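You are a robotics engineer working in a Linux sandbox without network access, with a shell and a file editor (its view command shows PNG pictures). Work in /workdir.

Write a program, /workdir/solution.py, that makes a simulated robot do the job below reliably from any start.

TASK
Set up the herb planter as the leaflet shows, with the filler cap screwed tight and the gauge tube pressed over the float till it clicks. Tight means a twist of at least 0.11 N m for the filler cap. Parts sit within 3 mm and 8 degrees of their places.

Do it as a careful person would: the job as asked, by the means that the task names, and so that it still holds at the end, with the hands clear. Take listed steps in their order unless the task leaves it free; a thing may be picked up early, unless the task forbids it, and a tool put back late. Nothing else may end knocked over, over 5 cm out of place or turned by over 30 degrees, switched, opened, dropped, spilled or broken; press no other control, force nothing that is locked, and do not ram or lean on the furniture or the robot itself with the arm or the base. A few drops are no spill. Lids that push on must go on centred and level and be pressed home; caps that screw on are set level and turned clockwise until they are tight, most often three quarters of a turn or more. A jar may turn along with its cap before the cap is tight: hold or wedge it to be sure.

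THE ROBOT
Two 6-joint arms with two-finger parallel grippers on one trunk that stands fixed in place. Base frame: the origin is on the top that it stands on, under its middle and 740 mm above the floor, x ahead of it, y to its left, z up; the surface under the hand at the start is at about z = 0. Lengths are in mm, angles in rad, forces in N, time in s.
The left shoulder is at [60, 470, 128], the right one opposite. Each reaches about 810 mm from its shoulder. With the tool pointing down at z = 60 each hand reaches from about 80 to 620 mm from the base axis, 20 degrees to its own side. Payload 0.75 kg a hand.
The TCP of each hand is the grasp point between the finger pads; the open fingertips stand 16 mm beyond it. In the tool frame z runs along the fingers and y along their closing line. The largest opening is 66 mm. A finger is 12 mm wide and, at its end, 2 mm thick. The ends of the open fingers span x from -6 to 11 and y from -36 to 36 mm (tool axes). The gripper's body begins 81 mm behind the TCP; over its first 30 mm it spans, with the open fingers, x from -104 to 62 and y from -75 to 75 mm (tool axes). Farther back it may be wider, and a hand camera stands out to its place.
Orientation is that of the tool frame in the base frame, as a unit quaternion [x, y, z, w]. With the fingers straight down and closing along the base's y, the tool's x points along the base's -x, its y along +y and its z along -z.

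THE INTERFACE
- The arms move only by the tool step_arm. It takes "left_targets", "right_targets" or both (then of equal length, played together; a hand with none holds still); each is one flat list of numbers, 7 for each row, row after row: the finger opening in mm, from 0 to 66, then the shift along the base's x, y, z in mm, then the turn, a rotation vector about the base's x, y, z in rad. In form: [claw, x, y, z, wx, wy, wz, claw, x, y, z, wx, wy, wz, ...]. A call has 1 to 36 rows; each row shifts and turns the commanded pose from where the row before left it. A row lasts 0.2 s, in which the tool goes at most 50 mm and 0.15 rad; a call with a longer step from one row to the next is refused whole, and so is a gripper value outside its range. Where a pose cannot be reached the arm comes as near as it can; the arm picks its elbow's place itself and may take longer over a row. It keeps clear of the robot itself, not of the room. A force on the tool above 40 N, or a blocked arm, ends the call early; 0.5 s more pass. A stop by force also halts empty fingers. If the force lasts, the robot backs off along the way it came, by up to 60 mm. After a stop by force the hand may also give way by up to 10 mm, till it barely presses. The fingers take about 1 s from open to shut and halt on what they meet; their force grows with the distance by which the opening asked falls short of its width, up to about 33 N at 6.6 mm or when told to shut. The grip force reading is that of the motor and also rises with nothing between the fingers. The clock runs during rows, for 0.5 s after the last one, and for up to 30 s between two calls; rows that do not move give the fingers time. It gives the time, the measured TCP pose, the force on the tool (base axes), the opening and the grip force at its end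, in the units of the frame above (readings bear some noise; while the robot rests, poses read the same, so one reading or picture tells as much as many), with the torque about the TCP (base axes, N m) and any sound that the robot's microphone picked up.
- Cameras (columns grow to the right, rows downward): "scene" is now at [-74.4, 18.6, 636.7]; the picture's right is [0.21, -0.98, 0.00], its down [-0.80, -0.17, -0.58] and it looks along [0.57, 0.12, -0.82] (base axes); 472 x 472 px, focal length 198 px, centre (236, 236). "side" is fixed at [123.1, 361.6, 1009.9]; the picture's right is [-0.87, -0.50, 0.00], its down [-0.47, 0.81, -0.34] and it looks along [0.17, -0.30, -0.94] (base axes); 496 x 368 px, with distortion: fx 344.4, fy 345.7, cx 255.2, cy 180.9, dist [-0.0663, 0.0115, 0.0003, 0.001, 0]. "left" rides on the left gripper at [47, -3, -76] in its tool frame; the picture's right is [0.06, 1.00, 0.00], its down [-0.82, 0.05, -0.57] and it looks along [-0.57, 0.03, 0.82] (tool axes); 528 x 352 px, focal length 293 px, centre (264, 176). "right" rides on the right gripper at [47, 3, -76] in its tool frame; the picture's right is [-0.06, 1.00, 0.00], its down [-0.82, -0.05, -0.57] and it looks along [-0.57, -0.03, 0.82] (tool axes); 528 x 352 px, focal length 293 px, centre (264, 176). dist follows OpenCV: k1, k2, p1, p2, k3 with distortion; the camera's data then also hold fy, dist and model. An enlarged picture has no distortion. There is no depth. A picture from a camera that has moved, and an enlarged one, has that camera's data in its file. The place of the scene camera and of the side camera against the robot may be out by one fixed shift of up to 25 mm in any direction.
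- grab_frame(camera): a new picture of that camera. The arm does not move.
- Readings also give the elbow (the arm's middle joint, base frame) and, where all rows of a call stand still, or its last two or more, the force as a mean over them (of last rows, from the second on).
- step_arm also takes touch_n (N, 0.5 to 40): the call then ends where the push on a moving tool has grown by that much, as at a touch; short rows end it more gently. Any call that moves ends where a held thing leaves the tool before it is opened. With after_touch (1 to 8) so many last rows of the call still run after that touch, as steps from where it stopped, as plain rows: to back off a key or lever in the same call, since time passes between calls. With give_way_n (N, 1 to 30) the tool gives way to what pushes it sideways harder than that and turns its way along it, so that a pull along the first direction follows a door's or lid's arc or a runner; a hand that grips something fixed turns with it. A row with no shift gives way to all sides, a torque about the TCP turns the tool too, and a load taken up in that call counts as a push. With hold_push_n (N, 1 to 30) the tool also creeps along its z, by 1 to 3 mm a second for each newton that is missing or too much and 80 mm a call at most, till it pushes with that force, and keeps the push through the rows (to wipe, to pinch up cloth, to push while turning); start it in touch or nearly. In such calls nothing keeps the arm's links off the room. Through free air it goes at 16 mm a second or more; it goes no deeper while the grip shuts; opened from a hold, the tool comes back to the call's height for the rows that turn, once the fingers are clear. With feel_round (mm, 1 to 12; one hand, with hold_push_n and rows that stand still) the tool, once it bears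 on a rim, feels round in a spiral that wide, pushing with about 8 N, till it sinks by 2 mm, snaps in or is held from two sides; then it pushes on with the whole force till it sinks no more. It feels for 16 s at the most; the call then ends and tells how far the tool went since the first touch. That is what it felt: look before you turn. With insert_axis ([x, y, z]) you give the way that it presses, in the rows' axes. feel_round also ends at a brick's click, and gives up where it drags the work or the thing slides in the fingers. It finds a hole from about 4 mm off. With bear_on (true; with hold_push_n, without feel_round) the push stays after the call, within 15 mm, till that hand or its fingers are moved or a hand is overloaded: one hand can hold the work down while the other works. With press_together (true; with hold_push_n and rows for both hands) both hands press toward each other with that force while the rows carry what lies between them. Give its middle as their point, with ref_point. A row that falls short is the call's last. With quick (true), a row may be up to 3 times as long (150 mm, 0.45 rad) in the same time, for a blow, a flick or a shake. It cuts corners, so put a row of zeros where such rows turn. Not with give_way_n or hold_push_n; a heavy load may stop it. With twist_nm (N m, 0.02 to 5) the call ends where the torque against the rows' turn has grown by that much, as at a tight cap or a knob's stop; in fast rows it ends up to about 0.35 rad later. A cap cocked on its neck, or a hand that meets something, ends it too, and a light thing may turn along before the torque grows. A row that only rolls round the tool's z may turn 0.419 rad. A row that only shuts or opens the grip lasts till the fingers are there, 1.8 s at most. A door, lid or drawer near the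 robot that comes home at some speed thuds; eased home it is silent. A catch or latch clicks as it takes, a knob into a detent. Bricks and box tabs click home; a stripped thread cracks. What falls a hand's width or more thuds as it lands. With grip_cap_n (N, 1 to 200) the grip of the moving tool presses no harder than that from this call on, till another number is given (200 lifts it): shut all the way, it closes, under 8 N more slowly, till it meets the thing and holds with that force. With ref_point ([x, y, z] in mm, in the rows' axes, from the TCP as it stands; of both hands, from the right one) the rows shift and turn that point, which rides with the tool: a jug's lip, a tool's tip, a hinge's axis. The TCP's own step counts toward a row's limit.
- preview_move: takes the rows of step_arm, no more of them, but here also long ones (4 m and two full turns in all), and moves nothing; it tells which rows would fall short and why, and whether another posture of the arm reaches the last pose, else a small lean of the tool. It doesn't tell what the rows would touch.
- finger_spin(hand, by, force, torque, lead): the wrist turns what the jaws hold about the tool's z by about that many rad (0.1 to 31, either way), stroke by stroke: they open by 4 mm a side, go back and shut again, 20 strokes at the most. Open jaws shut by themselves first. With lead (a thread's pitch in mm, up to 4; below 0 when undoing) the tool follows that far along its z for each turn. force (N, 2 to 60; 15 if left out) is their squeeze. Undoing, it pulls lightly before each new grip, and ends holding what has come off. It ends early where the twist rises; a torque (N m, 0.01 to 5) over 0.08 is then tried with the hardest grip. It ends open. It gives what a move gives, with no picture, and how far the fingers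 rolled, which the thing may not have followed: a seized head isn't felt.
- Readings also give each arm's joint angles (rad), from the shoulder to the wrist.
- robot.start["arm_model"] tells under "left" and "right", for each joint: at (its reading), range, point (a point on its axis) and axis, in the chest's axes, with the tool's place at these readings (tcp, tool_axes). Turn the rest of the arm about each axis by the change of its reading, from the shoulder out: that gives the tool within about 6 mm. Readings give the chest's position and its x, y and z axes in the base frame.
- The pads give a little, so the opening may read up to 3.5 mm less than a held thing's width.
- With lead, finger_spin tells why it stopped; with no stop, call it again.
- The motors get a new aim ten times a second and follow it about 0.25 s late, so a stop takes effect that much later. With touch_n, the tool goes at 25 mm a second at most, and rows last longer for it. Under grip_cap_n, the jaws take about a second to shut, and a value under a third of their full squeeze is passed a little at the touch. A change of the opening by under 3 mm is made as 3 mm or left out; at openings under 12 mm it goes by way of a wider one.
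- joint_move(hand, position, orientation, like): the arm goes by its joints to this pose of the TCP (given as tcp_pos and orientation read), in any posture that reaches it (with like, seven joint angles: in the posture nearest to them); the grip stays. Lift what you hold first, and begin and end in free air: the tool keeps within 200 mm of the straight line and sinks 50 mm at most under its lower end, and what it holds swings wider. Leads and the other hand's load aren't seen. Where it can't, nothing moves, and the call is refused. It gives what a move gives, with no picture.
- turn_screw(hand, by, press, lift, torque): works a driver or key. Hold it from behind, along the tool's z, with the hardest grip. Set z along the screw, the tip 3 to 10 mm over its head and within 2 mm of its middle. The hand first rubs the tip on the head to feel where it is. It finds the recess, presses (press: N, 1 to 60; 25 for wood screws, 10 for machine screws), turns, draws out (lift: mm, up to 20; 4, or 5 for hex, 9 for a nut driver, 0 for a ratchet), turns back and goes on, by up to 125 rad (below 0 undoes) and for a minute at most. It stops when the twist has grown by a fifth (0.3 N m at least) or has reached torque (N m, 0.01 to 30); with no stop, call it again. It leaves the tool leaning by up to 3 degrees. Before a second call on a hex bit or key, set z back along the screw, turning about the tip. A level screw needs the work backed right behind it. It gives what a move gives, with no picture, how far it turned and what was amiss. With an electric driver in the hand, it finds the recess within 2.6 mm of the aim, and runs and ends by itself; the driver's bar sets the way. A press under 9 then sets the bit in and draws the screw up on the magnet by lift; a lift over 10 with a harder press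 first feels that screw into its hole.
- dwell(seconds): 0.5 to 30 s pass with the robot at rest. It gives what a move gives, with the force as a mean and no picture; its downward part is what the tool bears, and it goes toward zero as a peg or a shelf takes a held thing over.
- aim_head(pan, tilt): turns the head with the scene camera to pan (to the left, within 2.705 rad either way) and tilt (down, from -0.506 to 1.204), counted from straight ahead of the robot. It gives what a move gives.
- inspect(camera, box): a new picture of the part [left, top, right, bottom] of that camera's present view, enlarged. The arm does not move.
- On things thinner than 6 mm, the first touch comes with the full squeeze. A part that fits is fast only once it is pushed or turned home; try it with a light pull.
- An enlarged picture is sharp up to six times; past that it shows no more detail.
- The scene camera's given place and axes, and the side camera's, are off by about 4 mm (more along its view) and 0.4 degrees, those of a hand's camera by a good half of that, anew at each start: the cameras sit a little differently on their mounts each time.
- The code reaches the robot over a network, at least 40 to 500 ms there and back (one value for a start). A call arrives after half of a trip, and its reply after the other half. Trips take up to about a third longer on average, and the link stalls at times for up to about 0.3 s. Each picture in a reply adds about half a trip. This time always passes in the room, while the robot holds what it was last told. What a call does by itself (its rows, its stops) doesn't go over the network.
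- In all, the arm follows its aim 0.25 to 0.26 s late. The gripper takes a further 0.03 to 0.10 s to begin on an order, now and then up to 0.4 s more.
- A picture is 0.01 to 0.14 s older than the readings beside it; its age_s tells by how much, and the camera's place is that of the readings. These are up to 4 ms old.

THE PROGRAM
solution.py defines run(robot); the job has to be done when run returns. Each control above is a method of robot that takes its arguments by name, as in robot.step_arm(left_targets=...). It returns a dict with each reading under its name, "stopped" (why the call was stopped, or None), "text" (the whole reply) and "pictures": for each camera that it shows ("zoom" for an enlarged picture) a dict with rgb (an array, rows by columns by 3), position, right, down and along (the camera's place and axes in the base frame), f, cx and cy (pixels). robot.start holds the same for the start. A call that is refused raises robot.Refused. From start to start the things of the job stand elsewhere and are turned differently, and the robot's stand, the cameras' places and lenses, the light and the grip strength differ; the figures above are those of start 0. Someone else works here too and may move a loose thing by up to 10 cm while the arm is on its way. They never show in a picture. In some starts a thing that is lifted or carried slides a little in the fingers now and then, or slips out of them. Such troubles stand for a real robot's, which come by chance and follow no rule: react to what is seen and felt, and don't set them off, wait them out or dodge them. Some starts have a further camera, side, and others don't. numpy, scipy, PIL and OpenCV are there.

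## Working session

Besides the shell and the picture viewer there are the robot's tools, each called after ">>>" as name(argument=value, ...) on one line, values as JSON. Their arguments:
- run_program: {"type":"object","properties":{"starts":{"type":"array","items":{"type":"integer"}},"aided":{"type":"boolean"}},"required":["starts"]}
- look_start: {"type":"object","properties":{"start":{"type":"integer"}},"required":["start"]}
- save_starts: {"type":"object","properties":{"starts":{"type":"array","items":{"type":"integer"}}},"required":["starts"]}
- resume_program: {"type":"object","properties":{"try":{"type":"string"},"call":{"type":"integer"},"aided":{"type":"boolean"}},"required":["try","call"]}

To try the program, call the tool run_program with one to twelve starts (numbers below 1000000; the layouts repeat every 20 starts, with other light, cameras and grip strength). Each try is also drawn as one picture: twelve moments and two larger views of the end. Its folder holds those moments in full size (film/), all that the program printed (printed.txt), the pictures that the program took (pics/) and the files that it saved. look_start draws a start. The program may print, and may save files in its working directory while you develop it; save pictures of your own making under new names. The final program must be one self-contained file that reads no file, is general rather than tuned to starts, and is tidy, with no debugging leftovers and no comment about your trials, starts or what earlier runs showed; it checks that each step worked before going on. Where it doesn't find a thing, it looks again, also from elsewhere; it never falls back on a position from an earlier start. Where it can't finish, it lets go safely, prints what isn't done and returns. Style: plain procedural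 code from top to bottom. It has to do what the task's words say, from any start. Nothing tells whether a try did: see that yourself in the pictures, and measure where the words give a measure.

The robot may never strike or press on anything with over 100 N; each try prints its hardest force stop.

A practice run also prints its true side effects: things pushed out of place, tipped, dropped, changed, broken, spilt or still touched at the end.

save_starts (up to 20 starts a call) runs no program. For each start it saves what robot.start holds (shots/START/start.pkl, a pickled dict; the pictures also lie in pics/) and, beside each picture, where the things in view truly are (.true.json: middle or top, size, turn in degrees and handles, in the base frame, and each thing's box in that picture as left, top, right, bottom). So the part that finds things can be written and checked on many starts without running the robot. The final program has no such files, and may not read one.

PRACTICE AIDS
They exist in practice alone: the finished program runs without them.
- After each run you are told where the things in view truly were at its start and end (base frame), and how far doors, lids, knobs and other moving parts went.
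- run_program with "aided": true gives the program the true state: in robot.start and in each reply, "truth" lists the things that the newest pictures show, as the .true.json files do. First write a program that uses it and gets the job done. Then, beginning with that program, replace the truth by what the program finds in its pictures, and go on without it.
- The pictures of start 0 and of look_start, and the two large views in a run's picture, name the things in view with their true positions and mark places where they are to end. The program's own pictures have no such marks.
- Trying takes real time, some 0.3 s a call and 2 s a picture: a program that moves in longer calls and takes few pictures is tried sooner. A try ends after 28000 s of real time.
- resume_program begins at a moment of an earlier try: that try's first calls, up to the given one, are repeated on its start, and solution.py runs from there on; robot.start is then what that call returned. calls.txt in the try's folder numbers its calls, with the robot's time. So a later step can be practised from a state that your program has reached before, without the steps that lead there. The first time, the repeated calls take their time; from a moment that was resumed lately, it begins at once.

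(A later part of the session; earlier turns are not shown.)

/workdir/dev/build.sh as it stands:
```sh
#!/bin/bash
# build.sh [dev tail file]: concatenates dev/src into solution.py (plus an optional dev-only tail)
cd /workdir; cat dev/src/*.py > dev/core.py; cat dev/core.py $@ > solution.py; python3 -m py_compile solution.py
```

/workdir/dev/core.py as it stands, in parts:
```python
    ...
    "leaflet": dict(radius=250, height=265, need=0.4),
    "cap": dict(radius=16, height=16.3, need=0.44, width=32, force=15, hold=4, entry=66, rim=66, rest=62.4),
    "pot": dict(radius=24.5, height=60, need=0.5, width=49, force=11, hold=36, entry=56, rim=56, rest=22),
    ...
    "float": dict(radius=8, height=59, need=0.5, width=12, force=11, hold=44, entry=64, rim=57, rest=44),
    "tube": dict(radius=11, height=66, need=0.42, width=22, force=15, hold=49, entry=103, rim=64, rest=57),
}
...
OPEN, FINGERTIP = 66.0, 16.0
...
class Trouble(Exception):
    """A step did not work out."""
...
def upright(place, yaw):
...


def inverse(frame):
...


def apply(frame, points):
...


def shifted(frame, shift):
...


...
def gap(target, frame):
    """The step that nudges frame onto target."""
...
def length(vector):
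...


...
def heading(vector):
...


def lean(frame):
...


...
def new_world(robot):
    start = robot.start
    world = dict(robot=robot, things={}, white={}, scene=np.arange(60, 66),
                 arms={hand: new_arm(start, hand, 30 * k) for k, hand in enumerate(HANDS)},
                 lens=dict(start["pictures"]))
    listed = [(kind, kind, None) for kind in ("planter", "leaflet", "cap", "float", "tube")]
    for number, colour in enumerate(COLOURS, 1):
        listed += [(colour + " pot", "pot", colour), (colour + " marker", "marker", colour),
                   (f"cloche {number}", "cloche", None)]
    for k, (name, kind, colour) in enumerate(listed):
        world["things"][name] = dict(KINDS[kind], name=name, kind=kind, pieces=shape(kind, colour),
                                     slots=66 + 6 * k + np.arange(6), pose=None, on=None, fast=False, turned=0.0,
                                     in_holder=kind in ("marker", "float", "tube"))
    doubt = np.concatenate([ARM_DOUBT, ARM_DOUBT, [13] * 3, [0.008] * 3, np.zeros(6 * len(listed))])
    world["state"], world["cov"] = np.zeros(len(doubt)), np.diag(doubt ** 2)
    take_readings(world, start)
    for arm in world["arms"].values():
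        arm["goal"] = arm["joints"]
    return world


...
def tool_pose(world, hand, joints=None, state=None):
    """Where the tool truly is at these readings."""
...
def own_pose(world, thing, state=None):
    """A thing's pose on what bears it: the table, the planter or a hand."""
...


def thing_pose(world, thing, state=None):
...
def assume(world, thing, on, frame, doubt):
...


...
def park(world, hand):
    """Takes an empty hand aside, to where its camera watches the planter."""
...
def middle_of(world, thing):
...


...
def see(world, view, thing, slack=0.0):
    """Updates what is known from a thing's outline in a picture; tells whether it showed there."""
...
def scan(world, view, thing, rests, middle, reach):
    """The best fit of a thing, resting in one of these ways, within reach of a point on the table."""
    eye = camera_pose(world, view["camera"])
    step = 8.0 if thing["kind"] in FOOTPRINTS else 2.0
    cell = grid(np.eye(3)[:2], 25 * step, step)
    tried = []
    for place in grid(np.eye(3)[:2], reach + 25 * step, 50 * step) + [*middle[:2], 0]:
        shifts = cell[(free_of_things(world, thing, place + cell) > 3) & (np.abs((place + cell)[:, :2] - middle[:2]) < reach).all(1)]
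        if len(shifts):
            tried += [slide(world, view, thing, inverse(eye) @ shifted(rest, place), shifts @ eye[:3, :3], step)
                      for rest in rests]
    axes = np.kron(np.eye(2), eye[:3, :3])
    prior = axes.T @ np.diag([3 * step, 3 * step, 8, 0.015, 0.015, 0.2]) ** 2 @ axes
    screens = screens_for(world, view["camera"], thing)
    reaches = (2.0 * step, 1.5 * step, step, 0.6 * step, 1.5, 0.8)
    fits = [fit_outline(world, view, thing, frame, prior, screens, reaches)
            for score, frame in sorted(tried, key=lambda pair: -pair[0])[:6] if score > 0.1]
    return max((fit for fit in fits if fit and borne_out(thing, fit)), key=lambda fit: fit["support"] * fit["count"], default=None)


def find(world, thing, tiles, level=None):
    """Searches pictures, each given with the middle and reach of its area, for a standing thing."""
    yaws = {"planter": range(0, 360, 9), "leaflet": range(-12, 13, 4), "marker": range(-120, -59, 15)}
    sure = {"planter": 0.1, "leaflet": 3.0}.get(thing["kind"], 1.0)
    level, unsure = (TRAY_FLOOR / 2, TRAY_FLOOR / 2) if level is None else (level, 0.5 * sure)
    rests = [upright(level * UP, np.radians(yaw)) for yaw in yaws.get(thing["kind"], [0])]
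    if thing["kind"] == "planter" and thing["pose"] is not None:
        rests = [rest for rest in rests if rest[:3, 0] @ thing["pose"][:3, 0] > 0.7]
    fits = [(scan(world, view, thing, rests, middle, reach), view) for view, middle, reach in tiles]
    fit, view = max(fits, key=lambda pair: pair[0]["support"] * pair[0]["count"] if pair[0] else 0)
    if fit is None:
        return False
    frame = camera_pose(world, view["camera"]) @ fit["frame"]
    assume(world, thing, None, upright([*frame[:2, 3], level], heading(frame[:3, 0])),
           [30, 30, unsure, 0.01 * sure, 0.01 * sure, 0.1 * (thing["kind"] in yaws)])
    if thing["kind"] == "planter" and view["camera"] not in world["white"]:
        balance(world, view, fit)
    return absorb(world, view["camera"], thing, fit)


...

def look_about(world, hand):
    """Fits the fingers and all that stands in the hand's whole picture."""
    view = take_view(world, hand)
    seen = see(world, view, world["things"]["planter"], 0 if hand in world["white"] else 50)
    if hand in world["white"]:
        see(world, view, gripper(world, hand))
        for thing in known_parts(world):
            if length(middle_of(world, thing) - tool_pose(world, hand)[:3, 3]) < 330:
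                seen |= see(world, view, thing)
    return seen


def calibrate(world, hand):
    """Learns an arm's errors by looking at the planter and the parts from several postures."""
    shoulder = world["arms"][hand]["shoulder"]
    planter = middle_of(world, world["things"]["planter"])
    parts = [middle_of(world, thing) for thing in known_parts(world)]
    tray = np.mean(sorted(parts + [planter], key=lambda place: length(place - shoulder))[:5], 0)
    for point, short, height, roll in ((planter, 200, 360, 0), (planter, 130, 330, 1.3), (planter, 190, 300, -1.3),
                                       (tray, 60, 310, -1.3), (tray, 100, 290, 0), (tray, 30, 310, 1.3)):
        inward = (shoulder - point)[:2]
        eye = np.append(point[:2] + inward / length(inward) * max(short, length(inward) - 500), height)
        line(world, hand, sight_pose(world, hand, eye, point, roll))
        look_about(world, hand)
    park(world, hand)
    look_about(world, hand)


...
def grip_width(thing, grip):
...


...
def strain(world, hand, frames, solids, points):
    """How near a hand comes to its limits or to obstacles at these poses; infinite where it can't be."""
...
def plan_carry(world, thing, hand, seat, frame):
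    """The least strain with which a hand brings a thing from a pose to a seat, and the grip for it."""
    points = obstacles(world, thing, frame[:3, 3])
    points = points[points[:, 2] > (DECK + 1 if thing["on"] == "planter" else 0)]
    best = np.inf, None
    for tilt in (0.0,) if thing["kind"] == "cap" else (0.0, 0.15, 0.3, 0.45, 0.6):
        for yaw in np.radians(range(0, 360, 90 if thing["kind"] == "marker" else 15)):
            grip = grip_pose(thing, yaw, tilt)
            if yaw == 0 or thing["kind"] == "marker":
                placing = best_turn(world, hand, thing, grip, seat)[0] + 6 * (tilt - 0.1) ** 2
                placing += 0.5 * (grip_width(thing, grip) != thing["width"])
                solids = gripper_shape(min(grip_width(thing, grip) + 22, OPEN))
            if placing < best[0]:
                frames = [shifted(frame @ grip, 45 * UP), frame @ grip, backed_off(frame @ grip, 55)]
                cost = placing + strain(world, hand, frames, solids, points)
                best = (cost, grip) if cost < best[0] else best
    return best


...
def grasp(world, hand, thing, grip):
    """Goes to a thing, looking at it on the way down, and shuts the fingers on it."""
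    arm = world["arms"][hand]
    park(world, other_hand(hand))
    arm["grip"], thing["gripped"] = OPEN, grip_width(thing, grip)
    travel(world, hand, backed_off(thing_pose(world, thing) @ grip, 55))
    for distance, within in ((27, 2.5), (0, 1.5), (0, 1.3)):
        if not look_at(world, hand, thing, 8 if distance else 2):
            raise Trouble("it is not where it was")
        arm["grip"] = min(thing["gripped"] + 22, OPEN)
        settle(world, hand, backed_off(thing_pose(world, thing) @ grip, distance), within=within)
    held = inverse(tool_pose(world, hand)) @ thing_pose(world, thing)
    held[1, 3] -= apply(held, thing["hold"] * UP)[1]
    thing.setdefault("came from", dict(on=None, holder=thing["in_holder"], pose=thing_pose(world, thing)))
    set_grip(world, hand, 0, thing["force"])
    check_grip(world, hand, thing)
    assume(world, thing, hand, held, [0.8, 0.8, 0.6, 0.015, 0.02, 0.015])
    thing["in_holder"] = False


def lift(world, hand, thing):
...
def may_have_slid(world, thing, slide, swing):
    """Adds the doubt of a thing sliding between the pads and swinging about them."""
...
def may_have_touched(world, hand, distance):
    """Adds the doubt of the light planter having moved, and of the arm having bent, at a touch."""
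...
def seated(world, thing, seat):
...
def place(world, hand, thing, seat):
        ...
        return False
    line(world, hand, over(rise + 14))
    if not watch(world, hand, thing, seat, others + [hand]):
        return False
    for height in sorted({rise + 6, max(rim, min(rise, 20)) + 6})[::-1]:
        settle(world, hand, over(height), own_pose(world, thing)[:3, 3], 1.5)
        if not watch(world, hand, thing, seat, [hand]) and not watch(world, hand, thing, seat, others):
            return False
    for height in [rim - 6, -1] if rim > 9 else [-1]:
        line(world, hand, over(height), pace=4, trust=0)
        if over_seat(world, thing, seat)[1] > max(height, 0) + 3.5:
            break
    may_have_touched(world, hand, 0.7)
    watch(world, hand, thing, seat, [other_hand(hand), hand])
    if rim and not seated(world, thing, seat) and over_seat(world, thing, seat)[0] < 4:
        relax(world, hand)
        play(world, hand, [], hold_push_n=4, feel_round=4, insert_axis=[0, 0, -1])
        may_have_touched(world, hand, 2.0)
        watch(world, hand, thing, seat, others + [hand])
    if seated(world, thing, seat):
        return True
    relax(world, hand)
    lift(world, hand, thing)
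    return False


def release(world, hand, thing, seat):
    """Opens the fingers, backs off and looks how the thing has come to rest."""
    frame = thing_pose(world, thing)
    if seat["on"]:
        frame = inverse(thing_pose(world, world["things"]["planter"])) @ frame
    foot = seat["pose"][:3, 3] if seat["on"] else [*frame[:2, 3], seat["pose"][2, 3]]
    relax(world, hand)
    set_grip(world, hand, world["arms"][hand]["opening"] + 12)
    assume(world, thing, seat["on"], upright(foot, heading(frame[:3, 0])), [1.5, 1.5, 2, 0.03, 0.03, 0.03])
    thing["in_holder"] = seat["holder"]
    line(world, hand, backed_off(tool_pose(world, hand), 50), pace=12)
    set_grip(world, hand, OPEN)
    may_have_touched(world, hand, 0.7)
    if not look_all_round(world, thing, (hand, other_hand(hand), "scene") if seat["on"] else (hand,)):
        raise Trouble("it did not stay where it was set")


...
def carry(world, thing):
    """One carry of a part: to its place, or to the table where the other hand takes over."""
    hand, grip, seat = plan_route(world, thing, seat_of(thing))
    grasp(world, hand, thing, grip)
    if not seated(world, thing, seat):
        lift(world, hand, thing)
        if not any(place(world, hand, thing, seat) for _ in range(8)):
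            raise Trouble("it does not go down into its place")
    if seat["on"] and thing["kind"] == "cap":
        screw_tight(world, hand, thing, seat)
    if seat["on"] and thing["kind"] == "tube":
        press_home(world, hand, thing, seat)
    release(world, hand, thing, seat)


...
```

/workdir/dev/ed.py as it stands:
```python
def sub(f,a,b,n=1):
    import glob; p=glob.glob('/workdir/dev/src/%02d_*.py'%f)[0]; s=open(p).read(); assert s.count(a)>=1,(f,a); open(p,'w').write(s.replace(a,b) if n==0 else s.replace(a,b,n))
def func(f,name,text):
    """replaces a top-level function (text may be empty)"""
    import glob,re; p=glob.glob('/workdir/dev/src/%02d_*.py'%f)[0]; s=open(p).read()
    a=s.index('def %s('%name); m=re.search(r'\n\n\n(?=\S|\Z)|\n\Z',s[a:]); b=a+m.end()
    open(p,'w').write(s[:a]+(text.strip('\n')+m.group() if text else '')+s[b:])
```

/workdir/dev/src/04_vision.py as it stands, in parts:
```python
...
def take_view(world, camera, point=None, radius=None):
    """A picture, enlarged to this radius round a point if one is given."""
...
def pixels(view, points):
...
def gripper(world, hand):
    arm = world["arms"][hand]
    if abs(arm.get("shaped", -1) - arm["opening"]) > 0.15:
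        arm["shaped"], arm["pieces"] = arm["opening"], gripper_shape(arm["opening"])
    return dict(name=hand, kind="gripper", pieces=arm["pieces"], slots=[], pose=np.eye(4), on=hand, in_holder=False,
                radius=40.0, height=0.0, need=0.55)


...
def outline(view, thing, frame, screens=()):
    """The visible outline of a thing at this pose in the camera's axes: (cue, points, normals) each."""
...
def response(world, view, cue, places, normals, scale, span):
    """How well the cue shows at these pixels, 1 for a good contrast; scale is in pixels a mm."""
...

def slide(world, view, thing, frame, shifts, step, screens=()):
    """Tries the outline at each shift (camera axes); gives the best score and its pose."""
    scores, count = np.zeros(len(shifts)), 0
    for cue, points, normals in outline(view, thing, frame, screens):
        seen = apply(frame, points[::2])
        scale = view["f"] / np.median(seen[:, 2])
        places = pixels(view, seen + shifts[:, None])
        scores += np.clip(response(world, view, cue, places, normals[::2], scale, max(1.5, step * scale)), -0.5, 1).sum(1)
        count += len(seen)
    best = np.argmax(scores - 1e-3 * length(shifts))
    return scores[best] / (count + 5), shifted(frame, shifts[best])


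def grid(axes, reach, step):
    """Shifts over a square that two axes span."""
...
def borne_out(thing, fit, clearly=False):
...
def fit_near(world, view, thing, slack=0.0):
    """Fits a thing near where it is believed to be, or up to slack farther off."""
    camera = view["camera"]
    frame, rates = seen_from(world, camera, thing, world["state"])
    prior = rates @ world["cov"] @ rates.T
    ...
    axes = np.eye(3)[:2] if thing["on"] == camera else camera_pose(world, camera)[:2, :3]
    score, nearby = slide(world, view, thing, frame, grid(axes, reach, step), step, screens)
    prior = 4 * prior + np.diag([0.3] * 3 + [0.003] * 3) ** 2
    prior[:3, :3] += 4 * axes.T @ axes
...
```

View /tmp/m.png

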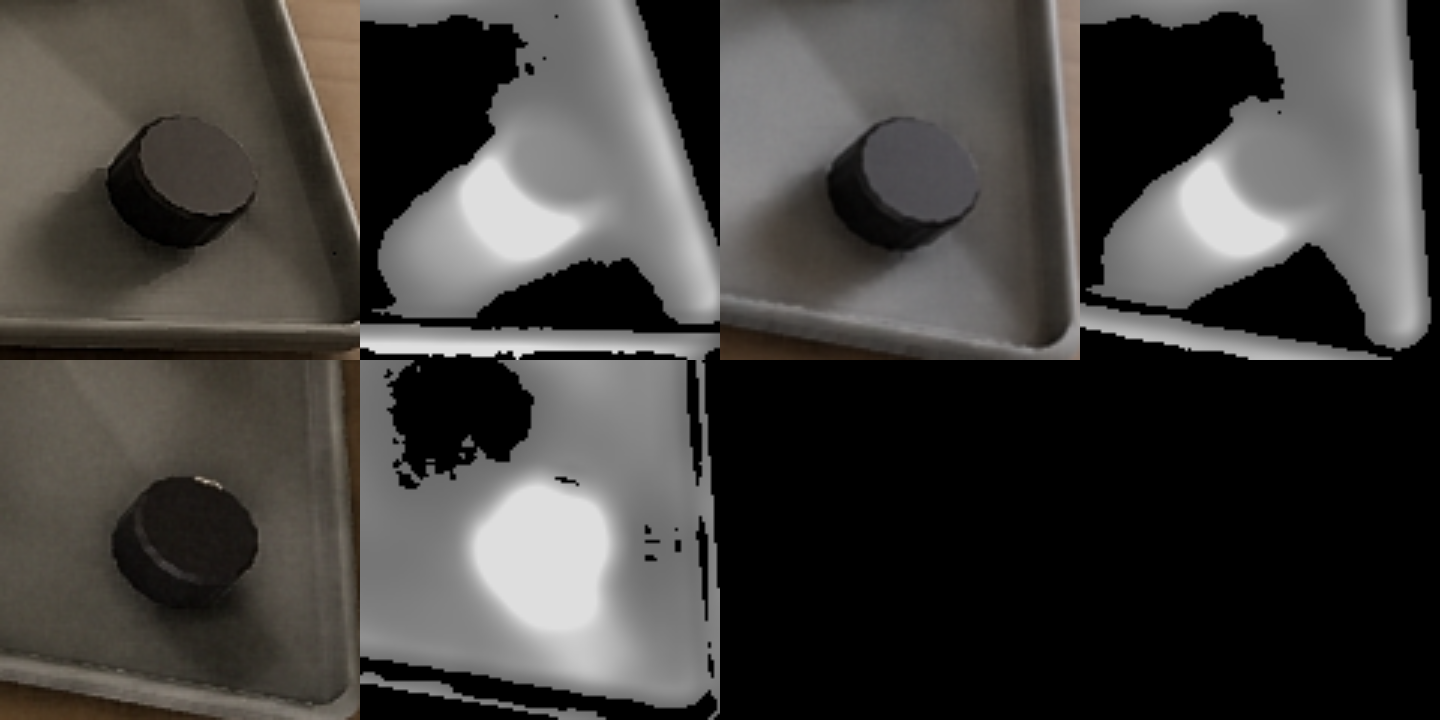

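```bash
cd /workdir/dev; python3 - <<'E'
from ed import *
sub(1,'height=66, need=0.42','height=66, need=0.26')
sub(1,'width=32, force=15,','width=32, force=200,')
func(4,'slide','''
def slide(world, view, thing, frame, shifts, step, screens=()):
    """Tries the outline at each shift (camera axes); gives score and pose of the best two that lie apart."""
    scores, count = np.zeros(len(shifts)), 0
    for cue, points, normals in outline(view, thing, frame, screens):
        seen = apply(frame, points[::2])
        scale = view["f"] / np.median(seen[:, 2])
        places = pixels(view, seen + shifts[:, None])
        scores += np.clip(response(world, view, cue, places, normals[::2], scale, max(1.5, step * scale)), -0.5, 1).sum(1)
        count += len(seen)
    best = np.argmax(scores - 1e-3 * length(shifts))
    second = np.argmax(scores * (length(shifts - shifts[best]) > 6 * step))
    return [(scores[k] / (count + 5), shifted(frame, shifts[k])) for k in (best, second)]
''')
sub(4,'grid(axes, reach, step), step, screens)\n','grid(axes, reach, step), step, screens)[0]\n')
sub(4,'height=0.0, need=0.55)','height=0.0, need=0.8)')
sub(6,'''        if len(shifts):
            tried += [slide(world, view, thing, inverse(eye) @ shifted(rest, place), shifts @ eye[:3, :3], step)
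                      for rest in rests]
''','''        for rest in rests if len(shifts) else ():
            tried += slide(world, view, thing, inverse(eye) @ shifted(rest, place), shifts @ eye[:3, :3], step)
''')
sub(6,'''key=lambda pair: -pair[0])[:6] if score > 0.1]
    return max((fit for fit in fits if fit and borne_out(thing, fit)), key=lambda fit: fit["support"] * fit["count"], default=None)
''','''key=lambda pair: -pair[0])[:8] if score > 0.1]
    return [fit for fit in fits if fit and borne_out(thing, fit, clearly="hold" in thing)]
''')
sub(6,'"""The best fit of a thing, resting','"""The fits of a thing, resting')
sub(6,'''    fits = [(scan(world, view, thing, rests, middle, reach), view) for view, middle, reach in tiles]
    fit, view = max(fits, key=lambda pair: pair[0]["support"] * pair[0]["count"] if pair[0] else 0)
    if fit is None:
        return False
''','''    fits = [(fit, view) for view, middle, reach in tiles for fit in scan(world, view, thing, rests, middle, reach)]
    if not fits:
        return False
    fit, view = max(fits, key=lambda pair: pair[0]["support"] * pair[0]["count"])
''')
sub(6,'"marker": range(-120, -59, 15)','"marker": range(0, 180, 15)')
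func(6,'look_about','''
def look_about(world, hand):
    """Fits all that stands in the hand's whole picture, and gives that picture."""
    view = take_view(world, hand)
    see(world, view, world["things"]["planter"], 0 if hand in world["white"] else 50)
    for thing in known_parts(world) if hand in world["white"] else ():
        if length(middle_of(world, thing) - tool_pose(world, hand)[:3, 3]) < 330:
            see(world, view, thing)
    return view
''')
sub(6,'''    """Learns an arm's errors by looking at the planter and the parts from several postures."""
    shoulder = world["arms"][hand]["shoulder"]
''','''    """Learns an arm's errors by looking at the planter and the parts from several postures,
    and its camera's mount from the fingers, which alone stay sharp in the mean of these pictures."""
    shoulder, views = world["arms"][hand]["shoulder"], []
''')
sub(6,'''        look_about(world, hand)
    park(world, hand)
    look_about(world, hand)
''','''        views.append(look_about(world, hand))
    park(world, hand)
    views.append(look_about(world, hand))
    see(world, dict(views[0], rgb=np.mean([view["rgb"] for view in views], 0), cues={}), gripper(world, hand))
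''')
sub(3,'fast=False, turned=0.0,\n                                     in_holder','fast=False, turned=0.0,\n                                     grips=[], in_holder')
sub(7,'''                cost = placing + strain(world, hand, frames, solids, points)
''','''                cost = placing + strain(world, hand, frames, solids, points)
                cost += sum(length(gap(tried, frames[1]) * [1, 1, 1, 100, 100, 100]) < 60 for tried in thing["grips"])
''')
sub(7,'''to a seat, and the grip for it."""''','''to a seat, and the grip for it.
    A grip like one that has been tried there counts for more."""''')
sub(8,'''    arm["grip"], thing["gripped"] = OPEN, grip_width(thing, grip)
''','''    arm["grip"], thing["gripped"] = OPEN, grip_width(thing, grip)
    thing["grips"].append(thing_pose(world, thing) @ grip)
''')
sub(8,'''    for height in [rim - 6, -1] if rim > 9 else [-1]:
''','''    if seat["on"] and thing["kind"] == "cap" and np.pi - lean(own_pose(world, thing)) > 0.08:
        raise Trouble("it sits askew in the fingers")
    for height in [rim - 6, -1] if rim > 9 else [-1]:
''')
sub(8,'''        may_have_touched(world, hand, 2.0)
''','''        may_have_touched(world, hand, 2.0)
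        may_have_slid(world, thing, 2.0, 0.03 + lean(thing_pose(world, thing)))
''')
sub(8,'''    if not seated(world, thing, seat):
        lift(world, hand, thing)
        if not any''','''    if not seated(world, thing, seat) or thing["turned"] > 6 * np.pi:
        lift(world, hand, thing)
        if not any''')
E
cd ..; dev/build.sh dev/log.py; python3 dev/evf.py cap,tube; grep -n "grips" dev/src/03*; python3 dev/msg.py 18_108 | cut -c1-220 | head -30
```

```text
cap need 0.44 true 18_107=0.79/74 18_112=0.81/76 18_105=0.87/82 18_113=0.88/83 18_115=0.88/83 med 0.95
   false 13_18=0.51/48 18_112=0.49/36 14_6=0.48/45 18_118=0.48/45 18_105=0.45/42 wins []
tube need 0.26 true 18_115=0.40/66 14_5=0.44/74 14_2=0.47/78 14_6=0.47/78 14_17=0.51/85 med 0.55
   false 18_101=0.38/63 14_0=0.37/62 18_105=0.36/61 14_1=0.35/59 18_100=0.35/58 wins []
41:                                     grips=[], in_holder=kind in ("marker", "float", "tube"))
== 18_108
65 step {'hold_push': 4, 'feel_roun': 4} 18s [0.8, -0.4, 9.4] ['the right went: [-2.1, 4.9, -4.2]']
90 fing {'torque': 0.17} 7s [2.0, 2.4, 3.1] ['strokes: 2']
96 fing {'torque': 0.17} 8s [-1.2, -1.6, 1.0] ['strokes: 2']
101 fing {'torque': 0.17} 8s [0.0, -0.7, 0.1] ['strokes: 2']
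105 fing {'torque': 0.17} 8s [1.0, 1.6, -0.3] ['strokes: 2']
111 fing {'torque': 0.17} 8s [2.2, 1.7, -0.7] ['strokes: 2']
118 fing {'torque': 0.17} 8s [-1.1, -1.7, -0.8] ['strokes: 2']
122 fing {'torque': 0.17} 8s [-1.1, -1.5, 0.2] ['strokes: 2']
129 fing {'torque': 0.17} 8s [2.0, 3.7, -0.2] ['strokes: 2']
135 fing {'torque': 0.17} 8s [-1.3, -1.0, -0.3] ['strokes: 2']
142 fing {'torque': 0.17} 8s [-0.2, 1.1, -1.9] ['strokes: 2']
148 fing {'torque': 0.17} 9s [0.0, 0.5, 0.5] ['strokes: 2']
154 fing {'torque': 0.17} 8s [1.6, 2.1, -0.7] ['strokes: 2']
161 fing {'torque': 0.17} 8s [0.2, 0.4, -0.9] ['strokes: 2']
166 fing {'torque': 0.17} 8s [-1.4, -2.9, -0.1] ['strokes: 2']
173 fing {'torque': 0.17} 8s [1.7, 3.7, 0.8] ['strokes: 2']
179 fing {'torque': 0.17} 8s [-1.6, -1.9, 0.5] ['strokes: 2']
201 fing {'torque': 0.17} 7s [1.0, 2.6, 0.7] ['strokes: 2']
207 fing {'torque': 0.17} 8s [1.7, 1.1, -0.5] ['strokes: 2']
214 fing {'torque': 0.17} 8s [0.0, -0.2, 0.3] ['strokes: 2']
220 fing {'torque': 0.17} 8s [0.8, 2.5, 0.8] ['strokes: 2']
227 fing {'torque': 0.17} 8s [-1.5, -3.5, -0.9] ['strokes: 2']
232 fing {'torque': 0.17} 8s [0.0, 0.5, -1.3] ['strokes: 2']
237 fing {'torque': 0.17} 8s [1.4, 2.4, 0.4] ['strokes: 2']
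243 fing {'torque': 0.17} 8s [0.5, 0.2, -1.2] ['strokes: 2']
249 fing {'torque': 0.17} 8s [0.7, 0.4, -0.9] ['strokes: 2']
255 fing {'torque': 0.17} 8s [-0.5, -0.8, 1.3] ['strokes: 2']
262 fing {'torque': 0.17} 8s [0.8, 1.1, 1.1] ['strokes: 2']
268 fing {'torque': 0.17} 8s [1.4, 4.0, -0.2] ['strokes: 2']Exception ignored on flushing sys.stdout:
BrokenPipeError: [Errno 32] Broken pipe
```

```bash
cd /workdir/dev; python3 - <<'E'
from ed import *
sub(8,'''    assume(world, thing, seat["on"], upright(foot, heading(frame[:3, 0])), [1.5, 1.5, 2, 0.03, 0.03, 0.03])
''','''    doubt = [1.5, 1.5, 2, 0.03, 0.03, 0.03] if seat["on"] else [2, 2, 0.7, 0.008, 0.008, 0.03]
    assume(world, thing, seat["on"], upright(foot, heading(frame[:3, 0])), doubt)
''')
E
cd ..; dev/build.sh dev/log.py
```

```text
(no output)
```

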